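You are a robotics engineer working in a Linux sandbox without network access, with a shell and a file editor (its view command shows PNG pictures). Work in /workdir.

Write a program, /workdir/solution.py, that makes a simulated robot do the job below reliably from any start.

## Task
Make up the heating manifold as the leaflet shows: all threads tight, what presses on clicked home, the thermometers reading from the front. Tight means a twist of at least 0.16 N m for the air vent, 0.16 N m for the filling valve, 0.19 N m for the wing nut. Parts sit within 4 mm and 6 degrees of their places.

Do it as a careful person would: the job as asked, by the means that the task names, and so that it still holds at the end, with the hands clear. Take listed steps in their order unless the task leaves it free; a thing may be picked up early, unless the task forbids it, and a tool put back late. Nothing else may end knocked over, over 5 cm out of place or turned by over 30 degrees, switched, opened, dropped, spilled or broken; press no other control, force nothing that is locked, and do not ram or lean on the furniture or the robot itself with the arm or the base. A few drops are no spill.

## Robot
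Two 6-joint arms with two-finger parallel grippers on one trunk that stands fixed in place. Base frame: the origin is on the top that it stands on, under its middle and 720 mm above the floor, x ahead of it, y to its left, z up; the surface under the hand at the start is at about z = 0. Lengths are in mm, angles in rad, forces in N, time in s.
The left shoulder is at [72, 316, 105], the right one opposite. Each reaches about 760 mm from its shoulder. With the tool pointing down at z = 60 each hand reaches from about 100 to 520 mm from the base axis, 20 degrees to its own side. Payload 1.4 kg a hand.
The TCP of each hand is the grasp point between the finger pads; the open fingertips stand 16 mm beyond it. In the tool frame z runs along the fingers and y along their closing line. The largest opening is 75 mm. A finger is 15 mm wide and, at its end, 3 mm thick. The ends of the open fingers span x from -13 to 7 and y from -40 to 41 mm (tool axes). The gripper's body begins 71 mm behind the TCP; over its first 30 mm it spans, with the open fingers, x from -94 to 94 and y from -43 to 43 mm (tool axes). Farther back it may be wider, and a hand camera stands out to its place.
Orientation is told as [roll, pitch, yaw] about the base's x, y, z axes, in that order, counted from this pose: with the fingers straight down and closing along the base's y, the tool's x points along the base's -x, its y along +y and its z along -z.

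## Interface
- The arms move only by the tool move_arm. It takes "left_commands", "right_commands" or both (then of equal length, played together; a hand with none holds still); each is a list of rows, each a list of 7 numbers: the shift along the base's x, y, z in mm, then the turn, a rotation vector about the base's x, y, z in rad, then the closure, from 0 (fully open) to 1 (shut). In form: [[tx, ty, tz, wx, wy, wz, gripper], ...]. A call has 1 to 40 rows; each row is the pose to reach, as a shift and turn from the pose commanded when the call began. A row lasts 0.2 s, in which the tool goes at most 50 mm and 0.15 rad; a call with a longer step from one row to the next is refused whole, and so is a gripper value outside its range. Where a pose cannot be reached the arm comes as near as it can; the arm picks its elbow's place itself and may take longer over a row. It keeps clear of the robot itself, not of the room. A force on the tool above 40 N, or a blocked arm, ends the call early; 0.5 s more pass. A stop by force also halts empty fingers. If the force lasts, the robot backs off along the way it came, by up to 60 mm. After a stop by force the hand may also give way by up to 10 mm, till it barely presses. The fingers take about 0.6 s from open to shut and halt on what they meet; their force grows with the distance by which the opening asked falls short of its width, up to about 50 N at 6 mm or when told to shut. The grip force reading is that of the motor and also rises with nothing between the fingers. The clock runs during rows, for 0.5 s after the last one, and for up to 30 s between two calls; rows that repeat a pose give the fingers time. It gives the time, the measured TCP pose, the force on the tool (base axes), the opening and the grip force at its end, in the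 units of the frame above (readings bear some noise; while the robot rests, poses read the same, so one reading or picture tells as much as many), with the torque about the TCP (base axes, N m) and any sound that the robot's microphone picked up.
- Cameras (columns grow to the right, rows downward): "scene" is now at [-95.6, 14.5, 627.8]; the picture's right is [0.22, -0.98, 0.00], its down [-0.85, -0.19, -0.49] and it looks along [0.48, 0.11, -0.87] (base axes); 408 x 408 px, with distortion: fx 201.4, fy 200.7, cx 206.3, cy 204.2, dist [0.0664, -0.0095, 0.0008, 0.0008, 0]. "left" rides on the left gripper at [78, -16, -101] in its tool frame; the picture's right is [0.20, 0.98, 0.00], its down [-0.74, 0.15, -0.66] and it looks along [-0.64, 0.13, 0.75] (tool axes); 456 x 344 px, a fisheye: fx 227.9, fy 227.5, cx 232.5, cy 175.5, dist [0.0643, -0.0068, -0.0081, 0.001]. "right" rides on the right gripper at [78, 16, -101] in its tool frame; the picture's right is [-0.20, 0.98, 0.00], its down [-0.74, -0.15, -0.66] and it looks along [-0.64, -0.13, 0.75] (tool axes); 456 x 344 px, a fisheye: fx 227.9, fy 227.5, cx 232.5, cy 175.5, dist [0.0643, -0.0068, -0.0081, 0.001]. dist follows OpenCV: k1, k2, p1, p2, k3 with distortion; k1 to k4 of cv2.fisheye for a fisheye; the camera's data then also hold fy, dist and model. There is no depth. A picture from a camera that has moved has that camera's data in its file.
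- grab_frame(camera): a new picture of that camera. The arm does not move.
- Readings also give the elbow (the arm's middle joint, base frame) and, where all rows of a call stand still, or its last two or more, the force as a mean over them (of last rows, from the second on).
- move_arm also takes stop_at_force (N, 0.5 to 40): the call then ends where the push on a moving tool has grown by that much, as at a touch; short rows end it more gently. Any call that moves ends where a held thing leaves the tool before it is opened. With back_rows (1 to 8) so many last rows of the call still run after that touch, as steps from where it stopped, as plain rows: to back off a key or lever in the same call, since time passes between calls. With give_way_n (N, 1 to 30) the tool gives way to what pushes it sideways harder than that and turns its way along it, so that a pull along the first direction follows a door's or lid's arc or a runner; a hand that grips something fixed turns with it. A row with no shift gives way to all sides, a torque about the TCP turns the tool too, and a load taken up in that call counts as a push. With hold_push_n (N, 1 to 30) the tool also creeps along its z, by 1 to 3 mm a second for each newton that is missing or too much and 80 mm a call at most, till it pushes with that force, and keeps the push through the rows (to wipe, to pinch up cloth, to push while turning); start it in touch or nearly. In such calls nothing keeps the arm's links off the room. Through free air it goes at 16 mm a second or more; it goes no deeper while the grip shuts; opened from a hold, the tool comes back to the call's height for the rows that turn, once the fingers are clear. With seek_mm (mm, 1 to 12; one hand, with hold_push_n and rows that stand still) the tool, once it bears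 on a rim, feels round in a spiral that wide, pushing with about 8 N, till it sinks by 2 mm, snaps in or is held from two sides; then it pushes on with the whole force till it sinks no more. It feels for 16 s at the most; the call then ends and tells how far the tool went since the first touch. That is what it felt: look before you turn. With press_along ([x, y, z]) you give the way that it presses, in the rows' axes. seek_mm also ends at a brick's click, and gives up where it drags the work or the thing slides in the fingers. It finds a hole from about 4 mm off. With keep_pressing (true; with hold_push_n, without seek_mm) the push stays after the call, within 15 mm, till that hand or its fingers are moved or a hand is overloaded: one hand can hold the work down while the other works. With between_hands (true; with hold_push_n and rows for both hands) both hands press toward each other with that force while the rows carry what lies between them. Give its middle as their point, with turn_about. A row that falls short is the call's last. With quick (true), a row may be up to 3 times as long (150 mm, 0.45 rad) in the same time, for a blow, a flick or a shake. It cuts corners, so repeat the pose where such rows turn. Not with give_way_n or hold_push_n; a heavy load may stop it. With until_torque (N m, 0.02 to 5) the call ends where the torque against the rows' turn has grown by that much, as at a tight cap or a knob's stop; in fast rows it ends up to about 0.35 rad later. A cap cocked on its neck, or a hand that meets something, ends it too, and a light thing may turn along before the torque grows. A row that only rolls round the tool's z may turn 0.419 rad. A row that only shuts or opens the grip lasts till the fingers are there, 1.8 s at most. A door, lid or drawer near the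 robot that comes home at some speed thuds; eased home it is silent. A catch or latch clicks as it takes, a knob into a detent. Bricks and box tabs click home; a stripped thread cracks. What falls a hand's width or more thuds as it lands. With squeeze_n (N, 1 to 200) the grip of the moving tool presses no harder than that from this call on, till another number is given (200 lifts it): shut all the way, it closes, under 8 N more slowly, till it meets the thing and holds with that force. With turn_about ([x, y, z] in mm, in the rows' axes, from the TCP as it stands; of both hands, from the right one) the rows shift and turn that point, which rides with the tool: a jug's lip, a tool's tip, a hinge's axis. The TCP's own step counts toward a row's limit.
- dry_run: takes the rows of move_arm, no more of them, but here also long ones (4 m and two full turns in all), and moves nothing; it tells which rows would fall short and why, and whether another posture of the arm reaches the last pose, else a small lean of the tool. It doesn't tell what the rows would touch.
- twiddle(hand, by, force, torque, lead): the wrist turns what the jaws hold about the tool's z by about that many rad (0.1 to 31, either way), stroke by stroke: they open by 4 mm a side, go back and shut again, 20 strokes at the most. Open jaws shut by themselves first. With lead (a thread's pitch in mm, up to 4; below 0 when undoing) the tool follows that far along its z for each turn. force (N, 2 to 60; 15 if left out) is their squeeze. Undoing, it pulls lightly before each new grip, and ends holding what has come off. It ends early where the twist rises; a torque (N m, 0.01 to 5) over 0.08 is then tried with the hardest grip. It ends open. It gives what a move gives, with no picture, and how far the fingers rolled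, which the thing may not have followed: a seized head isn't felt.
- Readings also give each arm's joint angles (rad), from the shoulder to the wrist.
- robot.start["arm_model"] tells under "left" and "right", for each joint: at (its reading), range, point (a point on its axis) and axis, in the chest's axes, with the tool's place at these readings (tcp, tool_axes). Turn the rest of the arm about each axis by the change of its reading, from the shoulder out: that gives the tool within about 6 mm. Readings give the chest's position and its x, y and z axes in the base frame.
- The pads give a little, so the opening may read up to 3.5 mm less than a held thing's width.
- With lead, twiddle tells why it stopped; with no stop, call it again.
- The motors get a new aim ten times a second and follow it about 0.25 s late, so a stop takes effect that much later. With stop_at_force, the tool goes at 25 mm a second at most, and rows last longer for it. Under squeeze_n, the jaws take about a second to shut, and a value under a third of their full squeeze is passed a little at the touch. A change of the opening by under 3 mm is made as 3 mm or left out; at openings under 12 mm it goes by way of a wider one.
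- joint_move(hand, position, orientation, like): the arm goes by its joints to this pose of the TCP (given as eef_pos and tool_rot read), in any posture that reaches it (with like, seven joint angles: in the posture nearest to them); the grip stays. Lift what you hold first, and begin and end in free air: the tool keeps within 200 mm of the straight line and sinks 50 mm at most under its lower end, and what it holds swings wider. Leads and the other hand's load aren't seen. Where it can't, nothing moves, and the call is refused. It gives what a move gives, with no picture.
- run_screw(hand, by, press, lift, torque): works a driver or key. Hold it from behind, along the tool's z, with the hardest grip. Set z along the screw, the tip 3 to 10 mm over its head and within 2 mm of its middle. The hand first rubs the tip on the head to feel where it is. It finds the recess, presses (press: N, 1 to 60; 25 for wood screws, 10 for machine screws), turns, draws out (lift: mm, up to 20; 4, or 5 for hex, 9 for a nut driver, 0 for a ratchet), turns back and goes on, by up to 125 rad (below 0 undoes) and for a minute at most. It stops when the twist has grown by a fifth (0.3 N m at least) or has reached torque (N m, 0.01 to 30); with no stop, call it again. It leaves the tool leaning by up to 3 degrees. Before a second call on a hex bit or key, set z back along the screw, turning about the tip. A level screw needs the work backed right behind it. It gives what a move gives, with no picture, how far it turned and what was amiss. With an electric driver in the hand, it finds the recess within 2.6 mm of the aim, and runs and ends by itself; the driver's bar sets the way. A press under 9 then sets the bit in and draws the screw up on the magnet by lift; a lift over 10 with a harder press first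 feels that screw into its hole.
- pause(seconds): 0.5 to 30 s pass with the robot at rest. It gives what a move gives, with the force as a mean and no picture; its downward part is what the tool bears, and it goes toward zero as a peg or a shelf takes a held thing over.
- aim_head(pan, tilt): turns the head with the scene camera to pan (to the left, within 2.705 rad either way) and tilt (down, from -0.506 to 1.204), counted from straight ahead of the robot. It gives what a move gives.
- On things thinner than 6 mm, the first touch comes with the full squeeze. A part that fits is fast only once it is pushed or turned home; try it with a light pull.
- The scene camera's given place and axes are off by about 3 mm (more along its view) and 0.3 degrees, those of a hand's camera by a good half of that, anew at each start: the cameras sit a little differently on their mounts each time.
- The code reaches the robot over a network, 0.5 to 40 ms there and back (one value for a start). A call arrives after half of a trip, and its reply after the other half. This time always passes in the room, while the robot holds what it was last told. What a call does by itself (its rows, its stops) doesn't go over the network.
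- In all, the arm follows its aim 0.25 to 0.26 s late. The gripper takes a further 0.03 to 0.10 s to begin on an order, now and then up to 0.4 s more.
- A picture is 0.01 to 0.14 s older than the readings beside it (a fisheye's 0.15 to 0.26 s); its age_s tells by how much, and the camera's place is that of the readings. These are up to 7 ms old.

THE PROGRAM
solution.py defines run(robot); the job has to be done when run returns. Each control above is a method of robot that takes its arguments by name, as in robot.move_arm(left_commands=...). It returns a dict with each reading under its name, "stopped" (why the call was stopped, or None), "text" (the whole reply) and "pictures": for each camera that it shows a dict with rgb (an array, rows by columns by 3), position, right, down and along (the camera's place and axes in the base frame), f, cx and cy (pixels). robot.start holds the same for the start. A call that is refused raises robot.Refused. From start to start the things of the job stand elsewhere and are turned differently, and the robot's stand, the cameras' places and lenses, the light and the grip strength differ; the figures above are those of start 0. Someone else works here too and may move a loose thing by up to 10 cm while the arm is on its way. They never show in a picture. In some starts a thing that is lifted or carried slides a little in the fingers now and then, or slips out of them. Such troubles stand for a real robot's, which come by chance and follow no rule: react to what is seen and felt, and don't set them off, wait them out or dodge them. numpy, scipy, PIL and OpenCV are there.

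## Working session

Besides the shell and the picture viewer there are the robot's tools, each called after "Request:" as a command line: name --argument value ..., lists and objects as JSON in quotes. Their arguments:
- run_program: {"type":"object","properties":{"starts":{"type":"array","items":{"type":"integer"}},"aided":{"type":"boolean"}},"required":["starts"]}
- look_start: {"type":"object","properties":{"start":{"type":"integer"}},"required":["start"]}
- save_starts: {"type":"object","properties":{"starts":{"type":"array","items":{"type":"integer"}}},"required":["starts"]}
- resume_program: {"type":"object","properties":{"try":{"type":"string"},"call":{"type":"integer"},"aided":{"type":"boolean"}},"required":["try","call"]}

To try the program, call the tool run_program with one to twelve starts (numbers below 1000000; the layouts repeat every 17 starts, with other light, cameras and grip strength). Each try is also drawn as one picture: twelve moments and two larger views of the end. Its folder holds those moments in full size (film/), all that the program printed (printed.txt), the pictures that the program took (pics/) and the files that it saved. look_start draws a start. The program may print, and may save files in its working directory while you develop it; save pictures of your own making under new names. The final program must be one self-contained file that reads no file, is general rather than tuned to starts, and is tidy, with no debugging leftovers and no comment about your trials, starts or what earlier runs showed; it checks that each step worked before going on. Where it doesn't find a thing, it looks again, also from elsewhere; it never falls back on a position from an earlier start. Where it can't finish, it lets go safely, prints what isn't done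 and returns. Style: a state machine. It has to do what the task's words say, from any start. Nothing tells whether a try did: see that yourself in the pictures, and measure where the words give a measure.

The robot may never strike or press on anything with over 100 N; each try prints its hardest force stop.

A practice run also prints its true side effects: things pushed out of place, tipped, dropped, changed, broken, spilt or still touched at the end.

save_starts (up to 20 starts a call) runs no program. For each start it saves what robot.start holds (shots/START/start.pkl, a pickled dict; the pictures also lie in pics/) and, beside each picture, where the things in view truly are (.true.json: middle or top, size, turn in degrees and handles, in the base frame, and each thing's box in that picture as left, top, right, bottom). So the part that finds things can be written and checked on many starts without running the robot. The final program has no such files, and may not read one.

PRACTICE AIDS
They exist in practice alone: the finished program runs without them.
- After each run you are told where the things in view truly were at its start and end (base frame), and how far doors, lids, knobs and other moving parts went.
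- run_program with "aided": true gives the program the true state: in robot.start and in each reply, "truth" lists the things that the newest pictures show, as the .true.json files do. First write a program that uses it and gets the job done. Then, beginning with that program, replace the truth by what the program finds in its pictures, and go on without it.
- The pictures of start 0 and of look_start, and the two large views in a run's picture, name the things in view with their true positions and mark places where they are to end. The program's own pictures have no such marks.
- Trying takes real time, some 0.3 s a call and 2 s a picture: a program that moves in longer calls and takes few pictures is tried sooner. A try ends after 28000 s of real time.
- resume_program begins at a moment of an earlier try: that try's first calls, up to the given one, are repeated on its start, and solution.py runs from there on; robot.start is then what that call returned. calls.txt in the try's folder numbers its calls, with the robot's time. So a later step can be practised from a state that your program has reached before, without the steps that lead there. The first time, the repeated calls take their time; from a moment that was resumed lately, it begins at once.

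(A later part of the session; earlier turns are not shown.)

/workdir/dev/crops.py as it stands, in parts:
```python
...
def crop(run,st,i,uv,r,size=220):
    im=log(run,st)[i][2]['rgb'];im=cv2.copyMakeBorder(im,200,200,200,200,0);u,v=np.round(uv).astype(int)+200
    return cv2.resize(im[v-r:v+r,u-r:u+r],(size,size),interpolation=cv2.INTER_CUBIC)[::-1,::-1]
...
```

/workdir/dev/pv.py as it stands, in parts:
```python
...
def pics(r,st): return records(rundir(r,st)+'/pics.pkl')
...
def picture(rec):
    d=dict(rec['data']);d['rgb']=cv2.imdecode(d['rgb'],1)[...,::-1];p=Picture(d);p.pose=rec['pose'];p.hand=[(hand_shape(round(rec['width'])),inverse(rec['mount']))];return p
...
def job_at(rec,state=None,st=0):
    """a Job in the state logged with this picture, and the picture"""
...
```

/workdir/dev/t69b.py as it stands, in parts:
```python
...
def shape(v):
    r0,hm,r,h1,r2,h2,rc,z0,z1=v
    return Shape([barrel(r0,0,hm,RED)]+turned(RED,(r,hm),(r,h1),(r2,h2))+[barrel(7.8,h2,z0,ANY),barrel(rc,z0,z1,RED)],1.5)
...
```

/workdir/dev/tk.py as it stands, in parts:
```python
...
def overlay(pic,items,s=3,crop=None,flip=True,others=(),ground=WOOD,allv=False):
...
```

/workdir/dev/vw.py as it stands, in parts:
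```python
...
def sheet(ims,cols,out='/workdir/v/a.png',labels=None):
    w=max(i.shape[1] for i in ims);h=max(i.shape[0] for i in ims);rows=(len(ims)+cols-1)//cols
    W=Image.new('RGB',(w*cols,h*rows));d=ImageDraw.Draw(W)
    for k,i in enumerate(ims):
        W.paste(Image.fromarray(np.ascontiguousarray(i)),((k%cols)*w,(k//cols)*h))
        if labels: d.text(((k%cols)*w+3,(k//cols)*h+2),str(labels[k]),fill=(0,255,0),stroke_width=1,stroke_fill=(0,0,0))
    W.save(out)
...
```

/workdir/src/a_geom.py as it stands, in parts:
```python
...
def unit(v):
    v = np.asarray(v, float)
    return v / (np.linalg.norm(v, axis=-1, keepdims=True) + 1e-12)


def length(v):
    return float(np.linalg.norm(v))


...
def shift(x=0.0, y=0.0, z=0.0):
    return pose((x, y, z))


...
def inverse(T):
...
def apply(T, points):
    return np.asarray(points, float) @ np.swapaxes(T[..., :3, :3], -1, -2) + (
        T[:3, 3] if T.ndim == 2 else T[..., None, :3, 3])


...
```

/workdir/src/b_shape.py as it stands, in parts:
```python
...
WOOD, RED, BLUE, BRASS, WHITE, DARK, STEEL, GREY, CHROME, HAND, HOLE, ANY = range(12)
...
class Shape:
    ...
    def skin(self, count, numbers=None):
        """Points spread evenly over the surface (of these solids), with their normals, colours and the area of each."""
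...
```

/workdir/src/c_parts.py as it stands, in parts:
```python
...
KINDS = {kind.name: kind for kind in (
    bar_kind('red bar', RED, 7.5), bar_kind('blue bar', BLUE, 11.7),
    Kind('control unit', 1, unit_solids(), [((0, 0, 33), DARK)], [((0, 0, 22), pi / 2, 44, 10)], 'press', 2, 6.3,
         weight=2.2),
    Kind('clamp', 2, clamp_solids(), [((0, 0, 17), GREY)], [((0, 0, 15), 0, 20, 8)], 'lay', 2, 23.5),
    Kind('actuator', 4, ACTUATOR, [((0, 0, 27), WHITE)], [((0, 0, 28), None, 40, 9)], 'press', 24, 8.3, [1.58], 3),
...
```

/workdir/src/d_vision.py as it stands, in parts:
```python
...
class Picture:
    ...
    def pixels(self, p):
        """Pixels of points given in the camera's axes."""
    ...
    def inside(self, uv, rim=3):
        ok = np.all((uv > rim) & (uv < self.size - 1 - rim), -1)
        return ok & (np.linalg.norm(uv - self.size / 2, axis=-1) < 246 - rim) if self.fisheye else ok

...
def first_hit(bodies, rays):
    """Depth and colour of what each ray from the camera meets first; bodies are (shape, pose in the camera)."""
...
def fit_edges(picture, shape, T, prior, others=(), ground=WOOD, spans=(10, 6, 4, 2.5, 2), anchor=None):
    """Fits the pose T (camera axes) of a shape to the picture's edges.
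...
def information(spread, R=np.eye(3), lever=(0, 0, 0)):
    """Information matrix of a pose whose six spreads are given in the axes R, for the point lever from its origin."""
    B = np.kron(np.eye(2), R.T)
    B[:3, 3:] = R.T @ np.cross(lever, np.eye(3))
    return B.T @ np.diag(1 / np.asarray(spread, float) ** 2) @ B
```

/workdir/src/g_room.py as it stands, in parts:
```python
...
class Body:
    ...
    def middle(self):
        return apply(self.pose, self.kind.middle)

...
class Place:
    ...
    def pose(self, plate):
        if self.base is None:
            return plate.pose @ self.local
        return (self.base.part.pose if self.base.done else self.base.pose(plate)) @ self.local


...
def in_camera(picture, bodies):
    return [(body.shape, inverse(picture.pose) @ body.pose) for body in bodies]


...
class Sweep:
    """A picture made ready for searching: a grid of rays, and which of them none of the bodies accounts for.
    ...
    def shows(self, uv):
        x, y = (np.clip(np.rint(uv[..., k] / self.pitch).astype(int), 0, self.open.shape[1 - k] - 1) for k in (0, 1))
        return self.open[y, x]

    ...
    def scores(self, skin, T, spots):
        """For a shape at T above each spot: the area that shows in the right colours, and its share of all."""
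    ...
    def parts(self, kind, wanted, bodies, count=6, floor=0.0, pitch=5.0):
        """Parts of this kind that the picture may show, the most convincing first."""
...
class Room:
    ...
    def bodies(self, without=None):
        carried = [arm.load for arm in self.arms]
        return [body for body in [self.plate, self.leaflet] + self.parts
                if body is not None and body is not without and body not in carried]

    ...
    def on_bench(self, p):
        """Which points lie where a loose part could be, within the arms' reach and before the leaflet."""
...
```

View /workdir/v/a.png

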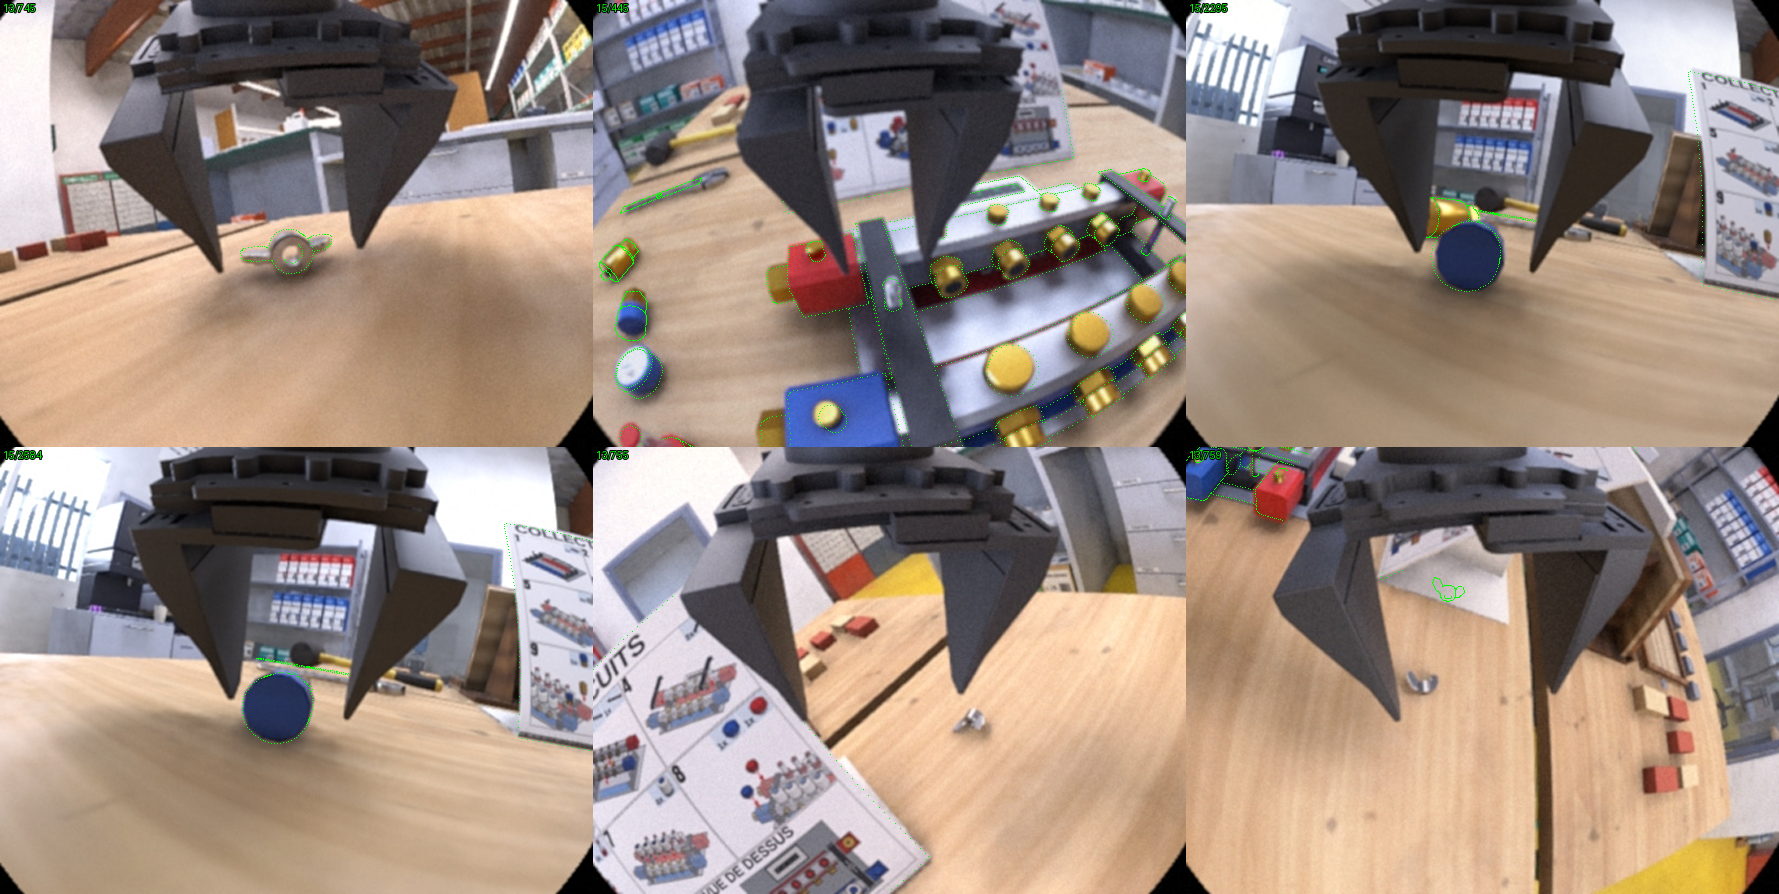

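```bash
cd /workdir/dev; cat ../src/d_vision.py
```

```text
# --------------------------------------------------------------------------------------------- vision

GRAIN_FLOOR = 12.0


class Picture:
    """One camera picture with its lens model and, per pixel, how well it suits each colour."""

    def __init__(self, data):
        self.rgb = np.ascontiguousarray(data['rgb'], np.float32)
        self.fisheye = data.get('model') == 'fisheye'
        self.focal = np.array([data['f'], data.get('fy', data['f'])])
        self.middle = np.array([data['cx'], data['cy']])
        self.dist = np.r_[np.asarray(data.get('dist', []), float), np.zeros(5)]
        u, _, vt = np.linalg.svd(np.array([data['right'], data['down'], data['along']], float).T)
        self.pose = pose(data['position'], u @ vt)
        self.size = np.array(self.rgb.shape[1::-1])
        self.hand, self.arm, self.q, self.opening = [], None, None, None
        self.grain = self._grain()
        self.suits = self._colours()

    def update(self):
        """For a hand's camera: takes its true pose, and that of the hand before it, from what is known of the arm."""
        self.pose = self.arm.tool(self.q) @ self.arm.mount
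        self.hand = [(hand_shape(round(self.opening)), inverse(self.arm.mount))]

    def _grain(self):
        """Per pixel, the sharpness of an edge there (0 to 1) and twice the angle of its normal, as a complex number."""
        light = np.sqrt(self.rgb + 8)
        slope = cv2.Sobel(light, -1, 1, 0) + 1j * cv2.Sobel(light, -1, 0, 1)
        square = (slope ** 2).sum(2)
        real, imaginary, size = (cv2.GaussianBlur(v, (0, 0), 0.7) for v in (square.real, square.imag, (abs(slope) ** 2).sum(2)))
        return (real + 1j * imaginary) / (size + GRAIN_FLOOR)

    def _colours(self):
        r, g, b = np.log(cv2.GaussianBlur(self.rgb, (0, 0), 0.6) + 8).transpose(2, 0, 1)
        u, v, light = r - g, b - g, (r + g + b) / 3
        wood = (u > 0.07) & (u < 0.32) & (v < -0.06) & (v > -0.36) & (light > 4.4) & (r < 5.55)
        usual = np.median(np.c_[u[wood], v[wood], light[wood]], 0) if wood.sum() > 1500 else (0.17, -0.17, 5.0)
        clipped, yellow = ramp(r, 5.53, 5.56), ramp(v / usual[1], 0.2, 0.5)
        u, v, level = u - usual[0] + 0.17, v - usual[1] - 0.17, usual[2]
        red = ramp(u + 0.35 * np.minimum(v, 0), 0.25, 0.45)
        blue = ramp(v - u, 0.35, 0.6)
        brass = ramp(-v, 0.33, 0.52) * (1 - red)
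        plain = np.clip(1 - red - blue - brass, 0, 1)
        warm, dim = np.maximum(ramp(u - v, 0.14, 0.27), clipped * yellow), ramp(level - light, 0.35, 0.7)
        neutral = plain * (1 - warm)
        busy = ramp(cv2.GaussianBlur(abs(self.grain), (0, 0), 1.5), 0.25, 0.55)
        suits = np.zeros(self.rgb.shape[:2] + (ANY + 1,), np.float32)
        for colour, value in ((WOOD, plain * warm), (RED, red), (BLUE, blue), (BRASS, brass), (STEEL, neutral),
                              (GREY, neutral), (WHITE, neutral * (1 - 0.6 * dim)), (HAND, plain * dim), (HOLE, 0.7),
                              (DARK, neutral * ramp(level - light, 0.1, 0.45)), (CHROME, np.maximum(neutral, 0.55 * plain * busy))):
            suits[..., colour] = value
        return suits

    def pixels(self, p):
        """Pixels of points given in the camera's axes."""
        d, x, y, z = self.dist, p[..., 0], p[..., 1], p[..., 2]
        if self.fisheye:
            r = np.hypot(x, y) + 1e-9
            a = np.minimum(np.arctan2(r, z), 1.5)
            s = a * a
            k = a * (1 + s * (d[0] + s * (d[1] + s * (d[2] + s * d[3])))) / r
            x, y = x * k, y * k
        else:
            z = np.maximum(z, 0.45 * np.hypot(x, y))
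            x, y = x / z, y / z
            s = x * x + y * y
            k = 1 + s * (d[0] + s * (d[1] + s * d[4]))
            x, y = (x * k + 2 * d[2] * x * y + d[3] * (s + 2 * x * x), y * k + d[2] * (s + 2 * y * y) + 2 * d[3] * x * y)
        return np.stack([x, y], -1) * self.focal + self.middle

    def rays(self, uv):
        """Unit rays, in the camera's axes, through the given pixels."""
        goal = (np.asarray(uv, float) - self.middle) / self.focal
        guess = goal.copy()
        for _ in range(6):
            if self.fisheye:
                a = np.linalg.norm(guess, axis=-1, keepdims=True) + 1e-9
                ray = np.concatenate([guess * np.sin(a) / a, np.cos(a)], -1)
            else:
                ray = unit(np.concatenate([guess, np.ones_like(guess[..., :1])], -1))
            guess += 0.87 * (goal - (self.pixels(ray) - self.middle) / self.focal)
        return ray

    def inside(self, uv, rim=3):
        ok = np.all((uv > rim) & (uv < self.size - 1 - rim), -1)
        return ok & (np.linalg.norm(uv - self.size / 2, axis=-1) < 246 - rim) if self.fisheye else ok

    def suit(self, uv, colour):
        x, y = (np.clip(np.rint(uv[..., k]).astype(int), 0, self.size[k] - 1) for k in (0, 1))
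        return self.suits[y, x, colour]

    def edge_at(self, uv, normal):
        """How well an edge with this normal shows at each place (-1 to 1)."""
        x, y = (np.clip(np.rint(uv[..., k]).astype(int), 0, self.size[k] - 1) for k in (0, 1))
        return (self.grain[y, x] * (normal[..., 0] - 1j * normal[..., 1]) ** 2).real

    def colour_at(self, uv):
        grid = np.ascontiguousarray(uv, np.float32)
        return cv2.remap(self.rgb, grid[..., 0], grid[..., 1], cv2.INTER_LINEAR, borderMode=cv2.BORDER_REPLICATE)


def first_hit(bodies, rays):
    """Depth and colour of what each ray from the camera meets first; bodies are (shape, pose in the camera)."""
    depth, colour = np.full(len(rays), np.inf), np.full(len(rays), -1)
    for shape, T in bodies:
        d, solid = shape.cast(inverse(T)[:3, 3], rays @ T[:3, :3])
        nearer = d < depth
        depth[nearer], colour[nearer] = d[nearer], shape.colour[solid[nearer]]
    return depth, colour


def outline(picture, shape, T, others, ground):
    """The edge points of a shape at T (camera axes) that should show, with the colours inside and outside.

    Chrome takes on any colour, but its creases show as well as its outline.
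    """
    point, along, face_a, face_b, solid = shape.edges()
    sight = point - inverse(T)[:3, 3]
    a, b = (face_a * sight).sum(1), (face_b * sight).sum(1)
    crease = (shape.colour[solid] == CHROME) & (a < 0) & ((face_a * face_b).sum(1) < 0.6)
    index = np.nonzero((a * b < 0) | crease)[0]
    p = apply(T, point[index])
    uv = picture.pixels(p)
    tangent = picture.pixels(p + 0.2 * along[index] @ T[:3, :3].T) - uv
    normal = unit(tangent[:, ::-1] * (1, -1))
    outward = unit(np.cross(p, along[index] @ T[:3, :3].T))
    outward *= np.sign((outward * ((face_a + face_b)[index] @ T[:3, :3].T)).sum(1))[:, None]
    normal *= np.sign((normal * (picture.pixels(p + 0.2 * outward) - uv)).sum(1))[:, None]
    reach = np.linalg.norm(p, axis=1)
    density = np.linalg.norm(tangent, axis=1) / 0.2 * shape.spacing
    keep = picture.inside(uv) & (density > 0.25)
    index, p, normal, outward, reach, density = (v[keep] for v in (index, p, normal, outward, reach, density))
    bodies, step = [(shape, T)] + others, outward * (reach / picture.focal[0])[:, None]
    depth, colour = first_hit(bodies, unit(np.concatenate([p - 0.3 * step, p + 0.6 * step, p - 2.2 * step, p + 2.2 * step])))
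    depth, colour = depth.reshape(4, -1), colour.reshape(4, -1)
    own = shape.colour[solid[index]]
    colour[colour < 0] = ground
    keep = ((colour[0] == own) & (depth[0] > reach - 6) & (depth[1] > reach - 4) & (colour[1] != own)
            & (colour[2] == own) & (colour[3] == colour[1]) & (colour[1] != HAND))
    keep = np.where(own == CHROME, (depth[:2].max(0) > reach - 1) & (colour[2:] != HAND).all(0), keep)
    return index[keep], normal[keep], own[keep], colour[1][keep], np.minimum(density[keep] / 3, 1)


def find_edges(picture, uv, normal, inner, outer, span):
    """Along each normal, the offset (pixels) and quality of the colour step that suits the two colours best."""
    offsets = np.arange(-span - 2, span + 2.1, 0.5)
    line = uv[:, None] + offsets[None, :, None] * normal[:, None]
    side = (normal[:, ::-1] * (1, -1))[:, None]
    rgb = (picture.colour_at(line - side) + picture.colour_at(line) + picture.colour_at(line + side)) / 3
    slope = np.linalg.norm(rgb[:, 4:] - rgb[:, :-4], axis=2) + np.linalg.norm(rgb[:, 3:-1] - rgb[:, 1:-3], axis=2)
    left, mid, right = slope[:, 1:-3], slope[:, 2:-2], slope[:, 3:-1]
    a, b = picture.suit(line, inner[:, None]), picture.suit(line, outer[:, None])
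    evidence = np.clip(np.maximum(a[:, :-8] - a[:, 8:], b[:, 8:] - b[:, :-8]), 0, 1)
    evidence = np.where(inner[:, None] == CHROME, 0.5 * picture.edge_at(line[:, 4:-4], normal[:, None]) + 0.1,
                        (0.15 + evidence) * (0.3 + 0.7 * a[:, :-8]) / 1.15)
    quality = (mid >= left) * (mid > right) * evidence * mid / (mid + 40)
    centres = offsets[4:-4]
    best = np.argmax(quality * np.exp(-0.5 * (centres / (0.7 * span)) ** 2), 1)
    rows = np.arange(len(uv))
    left, mid, right = left[rows, best], mid[rows, best], right[rows, best]
    fine = 0.25 * (right - left) / np.maximum(2 * mid - left - right, 1e-6)
    return centres[best] + np.clip(fine, -0.25, 0.25) + 0.15, quality[rows, best]


def find_pattern(picture, uv, normal, weight, span):
    """Where edge points show best if they are shifted and turned as a whole, whatever the colours."""
    reach, centre = np.arange(-round(1.5 * span), round(1.5 * span) + 1), uv.mean(0)
    steps = np.stack(np.meshgrid(reach, reach), -1).reshape(-1, 1, 2)
    turns = [rotation(angle * EZ)[:2, :2] for angle in np.linspace(-0.07, 0.07, 7) * math.sqrt(span)]
    scores = np.array([picture.edge_at(centre + (uv - centre) @ R + steps, normal @ R) @ weight for R in turns])
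    turn, step = np.unravel_index(np.argmax(scores), scores.shape)
    return centre + (uv - centre) @ turns[turn] + steps[step]


class Fit:
    """A fitted pose and its covariance; support and count tell how many of the model's edges were found on it.

    bare is the share of its outline beside which the bench shows where it should.
    """

    def __init__(self, T, cov, support=0.0, count=0.0, bare=0.0):
        self.pose, self.cov, self.support, self.count, self.bare = T, cov, support, count, bare


def fit_edges(picture, shape, T, prior, others=(), ground=WOOD, spans=(10, 6, 4, 2.5, 2), anchor=None):
    """Fits the pose T (camera axes) of a shape to the picture's edges.

    prior is the information matrix of the step from anchor to the result. others only hide edges or lie behind them.
    """
    anchor = T if anchor is None else anchor
    fit = Fit(T, np.linalg.inv(prior))
    for span in spans:
        index, normal, inner, outer, density = outline(picture, shape, T, list(others), ground)
        if len(index) < 6:
            return Fit(T, fit.cov)
        point = shape.edges()[0][index]
        uv = picture.pixels(apply(T, point))
        if span > 3 and (inner == CHROME).all():
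            found, quality = find_pattern(picture, uv, normal, density, span), 0.4
        else:
            offset, quality = find_edges(picture, uv, normal, inner, outer, span)
            found = uv + normal * offset[:, None]
        for scale in (0.6 * span, 0.4 * span, 0.25 * span, 0.25 * span):
            p = apply(T, point)
            uv = picture.pixels(p)
            miss = ((found - uv) * normal).sum(1)
            rate = np.stack([((picture.pixels(p + 0.1 * e) - uv) * normal).sum(1) / 0.1 for e in np.eye(3)], 1)
            J = np.c_[rate, np.cross(p - T[:3, 3], rate)]
            weight = density * quality / (1 + (miss / scale) ** 2) ** 2 / max(0.5, 0.3 * span) ** 2
            cov = np.linalg.inv(J.T @ (J * weight[:, None]) + prior)
            T = nudged(T, cov @ (J.T @ (weight * miss) - prior @ difference(T, anchor)))
        good = np.where(inner == CHROME, picture.edge_at(uv, normal) / 0.6, (np.abs(miss) < 1.0) & (quality > 0.08))
        count = float(np.clip(density @ good, 0, density.sum()))
        bare = picture.suit(uv + 3 * normal, WOOD) @ (outer == WOOD) / max(1, (outer == WOOD).sum())
        fit = Fit(T, cov, count / density.sum(), count, bare)
    return fit


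def fit_widely(picture, shape, starts, prior, others, spans, anchor=None, enough=0.85):
    """The best of the fits from several poses; the first is kept unless another is clearly better."""
    best = None
    for T in starts:
        fit = fit_edges(picture, shape, T, prior, others, spans=spans, anchor=anchor)
        if best is None or fit.support * fit.count > 1.15 * best.support * best.count:
            best = fit
        if best.support > enough and best.count > 30:
            break
    return best


def information(spread, R=np.eye(3), lever=(0, 0, 0)):
    """Information matrix of a pose whose six spreads are given in the axes R, for the point lever from its origin."""
    B = np.kron(np.eye(2), R.T)
    B[:3, 3:] = R.T @ np.cross(lever, np.eye(3))
    return B.T @ np.diag(1 / np.asarray(spread, float) ** 2) @ B
```

```bash
cd /workdir/dev; cat > t71.py <<'E'
from pv import *
def test(st,a,z,name,truth):
    P=[p for p in pics('18',st) if a<=p['n']<=z];kind=KINDS[name];truth=np.array(truth,float)
    for rec in P:
        b,arm,pic=job_at(rec,st=st);room=b.room;b.calibrated=True
        uv=pic.pixels(apply(inverse(pic.pose),truth));d=length(truth-pic.pose[:3,3])
        if not pic.inside(uv[None])[0] or d>450: continue
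        fixed=[x for x in room.bodies() if x.kind is not kind or x.place is not None]
        sw=Sweep(pic,fixed);t=time.time()
        found=sw.parts(kind,lambda p: room.on_bench(p)&(np.linalg.norm(p-pic.pose[:3,3],axis=1)<450),fixed,kind.count+5,0)
        near=sw.parts(kind,lambda p: np.linalg.norm((p-truth)[:,:2],axis=1)<25,fixed,2,0,3)
        f=lambda L:' '.join('(%d,%d,%d)%.2f[s%.2f n%d b%.2f]'%(*p.middle,p.merit,p.fit.support,p.fit.count,p.fit.bare) for p in L[:2])
        print(st,rec['n'],'d',int(d),uv.round(),'shows',sw.shows(uv[None])[0],'|',f(found),'| near',f(near),'%.1fs'%(time.time()-t))
if __name__=='__main__':
    test(13,752,800,'wing nut',(668,-378,9))
    test(15,2302,2400,'filling valve',(478,218,15))
E
timeout 500 python3 t71.py
```

```text
13 755 d 309 [168. 134.] shows True | (681,-249,9)0.16[s0.96 n24 b0.78] | near  1.7s
13 759 d 318 [268. 162.] shows True |  | near (656,-384,8)0.29[s0.66 n38 b0.74] 2.0s
13 763 d 319 [270. 162.] shows True |  | near (656,-381,8)0.22[s0.58 n32 b0.82] 2.1s
13 767 d 350 [221. 286.] shows False | (393,-511,8)0.12[s1.00 n42 b0.99] | near  0.5s
13 771 d 354 [278. 134.] shows True |  | near  1.8s
13 796 d 435 [302. 325.] shows False |  | near  1.5s
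15 2307 d 264 [295. 122.] shows True | (476,219,15)0.14[s0.73 n33 b0.94] | near (476,219,15)0.13[s0.76 n39 b0.97] 0.1s
15 2311 d 309 [185. 113.] shows True |  | near  0.0s
15 2315 d 271 [ 55. 160.] shows True | (477,217,14)0.20[s0.67 n36 b1.00] | near (477,217,14)0.21[s0.69 n37 b1.00] 0.1s
15 2347 d 318 [187.  15.] shows True |  | near  0.1s
```

```bash
cd /workdir/dev; cat > t72.py <<'E'
from pv import *
ims=[];lab=[]
def show(st,n,name,truth,H=30,S=5):
    rec=next(p for p in pics('18',st) if p['n']==n);kind=KINDS[name];truth=np.array(truth,float)
    b,arm,pic=job_at(rec,st=st);room=b.room
    fixed=[x for x in room.bodies() if x.kind is not kind or x.place is not None]
    sw=Sweep(pic,fixed);near=sw.parts(kind,lambda p: np.linalg.norm((p-truth)[:,:2],axis=1)<25,fixed,2,0,3)
    u,v=pic.pixels(apply(inverse(pic.pose),truth)).astype(int);u=int(np.clip(u,H,456-H));v=int(np.clip(v,H,344-H));crop=(u-H,v-H,u+H,v+H)
    ims.append(overlay(pic,in_camera(pic,near[:1]),S,crop,others=pic.hand,allv=True));lab.append('%d/%d'%(st,n))
    for c in (kind.keys[0][1],):
        ims.append(up((np.dstack([pic.suits[crop[1]:crop[3],crop[0]:crop[2],k] for k in (BRASS,WOOD,c)])*255).astype(np.uint8),S)[::-1,::-1]);lab.append('suit')
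    for p in near[:3]:
        spot=p.pose[None,:3,3]*(1,1,0)
        print(st,n,p.middle.round(),p.pose[:3,2].round(2),'merit %.2f'%p.merit,'share',sw.scores(kind.skin,shift(*-spot[0])@p.pose,spot)[1],[sw.scores(x,shift(*-spot[0])@p.pose,spot)[1] for x in kind.patches])
show(15,2307,'filling valve',(478,218,15));show(15,2311,'filling valve',(478,218,15));show(15,2315,'filling valve',(478,218,15))
show(13,755,'wing nut',(662,-381,9));show(13,759,'wing nut',(662,-381,9));show(13,771,'wing nut',(662,-381,9))
sheet(ims,6,labels=lab)
E
timeout 300 python3 t72.py
```

```text
15 2307 [477. 219.  15.] [-0.96 -0.29  0.02] merit 0.13 share [0.048] [array([0.55])]
15 2315 [477. 218.  14.] [-0.96 -0.29 -0.  ] merit 0.21 share [0.201] [array([0.254])]
13 759 [ 657. -385.    9.] [-0.26  0.97  0.  ] merit 0.29 share [0.514] []
```

View /workdir/v/a.png

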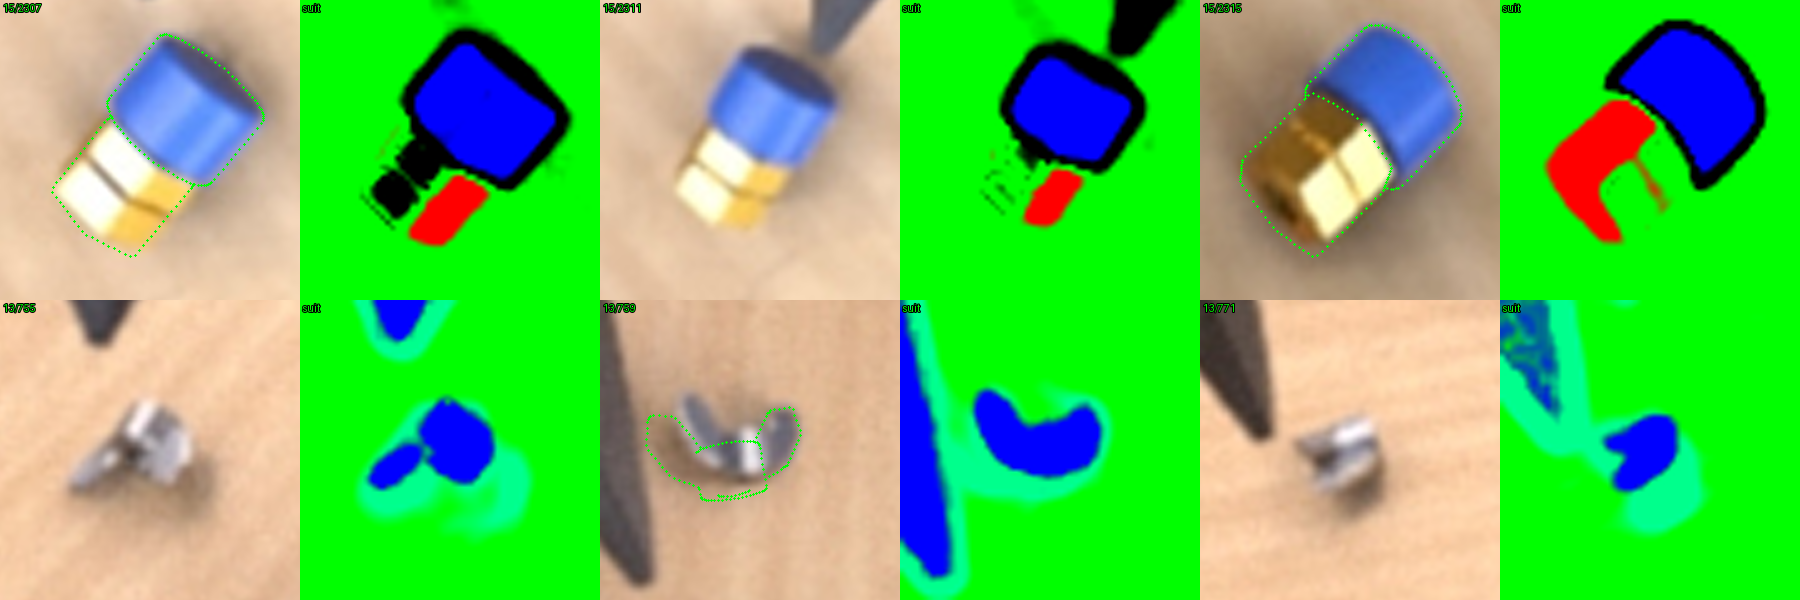

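```bash
cd /workdir/dev; sed -n '/^def nut_solids/,/^def /p' ../src/c_parts.py; cat > t73.py <<'E'
from pv import *
from scipy.spatial import ConvexHull
kind=KINDS['wing nut'];C=kind.shape.corners
H=ConvexHull(C);com=np.array([0,0,9.5]);seen=[]
eq=np.unique(H.equations.round(2),axis=0)
for e in eq:
    on=C[np.abs(C@e[:3]+e[3])<0.3];h=-(com@e[:3]+e[3]);foot=com+h*e[:3]
    if len(on)<3 or e[0]>0.01 or e[1]>0.01: continue
    a=unit(np.cross(e[:3],[0.3,0.5,0.8]));b=np.cross(e[:3],a)
    try: h2=ConvexHull(np.c_[on@a,on@b])
    except Exception: continue
    m=-(h2.equations@[foot@a,foot@b,1]).max()
    if m>0.2: print('up',-e[:3],'com h %.1f margin %.1f'%(h,m),'mid z %.1f'%(-(np.array([0,0,11])@e[:3]+e[3])))
def free(run,st,ns,guess):
    P={p['n']:p for p in pics(run,st)};V=[picture(P[n]) for n in ns];rng=np.random.default_rng(0)
    from scipy.spatial.transform import Rotation as Ro
    from scipy.optimize import minimize
    sk=kind.shape.skin(400)[0]
    def T_of(x):
        T=pose([0,0,0],Ro.from_rotvec(x[2:5]).as_matrix())@shift(*-kind.middle);return shift(x[0],x[1],-apply(T,C)[:,2].min())@T
    G=[]
    for v in V:
        c=v.pixels(apply(inverse(v.pose),np.array(guess,float))).round().astype(int);G.append((c,np.clip(v.suits[c[1]-22:c[1]+23,c[0]-22:c[0]+23,GREY],0,1)))
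    def score(x):
        s=0;T=T_of(x)
        for v,(c,m) in zip(V,G):
            uv=v.pixels(apply(inverse(v.pose)@T,sk));yy,xx=np.nonzero(m>.5);uv=uv-uv.mean(0)+(xx.mean(),yy.mean())
            im=np.zeros((45*2,45*2),np.uint8);k=np.clip((uv*2).round().astype(int),0,89);im[k[:,1],k[:,0]]=1
            im=cv2.resize(cv2.morphologyEx(im,cv2.MORPH_CLOSE,np.ones((5,5))).astype(np.float32),(45,45),interpolation=cv2.INTER_AREA)
            s+=(im*m).sum()/(im+m-im*m).sum()
        return s/len(V)
    X=[np.r_[guess[:2],r] for r in Ro.random(2500,random_state=1).as_rotvec()];X.sort(key=lambda x:-score(x))
    for x in X[:6]: T=T_of(x);print('iou %.2f'%score(x),'up in part',T[2,:3].round(2),'z',apply(T,kind.middle)[2].round(1))
free('18',13,(755,759,763,771),(662,-381,9))
E
timeout 400 python3 t73.py
```

```text
def nut_solids():
    wing = np.array([(7, 1.9), (16.2, 5.9), (21.9, 14.6), (20.5, 22.4), (14.2, 21.9), (7, 11)])
    return ([barrel(9, 0, 11.8, CHROME), barrel(4.35, -0.05, 11.85, CHROME)]
            + [prism(wing * (s, 1), 0, -1.9, 1.9, CHROME) for s in (-1, 1)])


def turned(colour, *profile):
up [0.99 0.13 0.  ] com h 9.0 margin 1.2 mid z 9.0
up [0.94 0.33 0.  ] com h 9.0 margin 0.7 mid z 9.0
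up [ 0.83 -0.   -0.56] com h 8.8 margin 3.1 mid z 7.9
up [0.01 0.01 1.  ] com h 9.6 margin 8.8 mid z 11.1
up [0.01 0.   1.  ] com h 9.6 margin 8.9 mid z 11.1
up [ 0.01 -0.01  1.  ] com h 9.6 margin 8.8 mid z 11.1
up [-0.    0.01  1.  ] com h 9.6 margin 8.9 mid z 11.1
up [-0. -0.  1.] com h 9.6 margin 9.0 mid z 11.1
up [-0. -0. -1.] com h 12.9 margin 1.9 mid z 11.4
up [ 0.   -0.01  1.  ] com h 9.6 margin 8.9 mid z 11.1
up [-0.01  0.01  1.  ] com h 9.6 margin 8.8 mid z 11.1
up [-0.01  0.    1.  ] com h 9.6 margin 8.9 mid z 11.1
up [-0.01 -0.01  1.  ] com h 9.6 margin 8.8 mid z 11.1
iou 0.42 up in part [-0.74  0.59  0.33] z 13.1
iou 0.41 up in part [ 0.53 -0.6   0.6 ] z 14.0
iou 0.41 up in part [ 0.49 -0.38  0.78] z 14.4
iou 0.41 up in part [ 0.5  -0.4   0.77] z 14.4
iou 0.40 up in part [ 0.43 -0.6   0.67] z 14.2
iou 0.40 up in part [ 0.88 -0.47  0.12] z 11.5
```

```bash
cd /workdir/dev; cat > t74.py <<'E'
from pv import *
from scipy.spatial.transform import Rotation as Ro
kind=KINDS['wing nut'];C=kind.shape.corners
def views(run,st,a,z,g,dmax=380):
    V=[]
    for p in pics(run,st):
        if a<=p['n']<=z:
            v=picture(p);q=apply(inverse(v.pose),g);uv=v.pixels(q)
            if v.inside(uv[None],25)[0] and length(q)<dmax and first_hit(v.hand,unit(q[None]))[1][0]<0: V.append((p['n'],v))
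    return V
def free(V,g,N=300):
    out=[]
    for R in Ro.random(N,random_state=1).as_matrix():
        T=pose([0,0,0],R)@shift(*-kind.middle);T=shift(g[0],g[1],-apply(T,C)[:,2].min())@T;s=0
        for n,v in V:
            cam=inverse(v.pose);f=fit_edges(v,kind.shape,cam@T,information([8,8,.3,.01,.01,.01],cam[:3,:3]),v.hand,spans=(7,));s+=f.count*f.support
        out.append((s,T))
    out.sort(key=lambda x:-x[0]);return out
g=np.array([662,-381,9.]);V=views('18',13,752,1250,g);print([n for n,_ in V]);V=V[:6]
out=free(V[:4],g)
for s,T in out[:8]: print(round(s,1),T[2,:3].round(2),apply(T,kind.middle)[2].round(1))
ims=[]
for k in (None,0,1):
  for n,v in V:
    u,w=v.pixels(apply(inverse(v.pose),g)).astype(int);crop=(u-25,w-25,u+25,w+25)
    if k is None: ims.append(up(v.rgb[crop[1]:crop[3],crop[0]:crop[2]].astype(np.uint8),6)[::-1,::-1]);continue
    cam=inverse(v.pose);f=fit_edges(v,kind.shape,cam@out[k][1],information([8,8,.3,.01,.01,.01],cam[:3,:3]),v.hand,spans=(7,4))
    ims.append(overlay(v,[(kind.shape,f.pose)],6,crop,others=v.hand,allv=True))
sheet(ims,len(V))
E
timeout 550 python3 t74.py
```

```text
[755, 759, 763, 771, 897, 1002, 1023, 1170, 1183]
62.3 [0.76 0.62 0.16] 14.6
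56.5 [-0.91 -0.41 -0.07] 10.9
48.3 [0.95 0.05 0.31] 12.1
45.3 [ 0.72 -0.69 -0.03] 16.6
44.3 [ 0.82 -0.4  -0.41] 14.3
44.3 [ 0.88 -0.24 -0.4 ] 11.1
43.2 [0.96 0.2  0.18] 10.9
40.7 [ 0.77 -0.6  -0.22] 16.2
```

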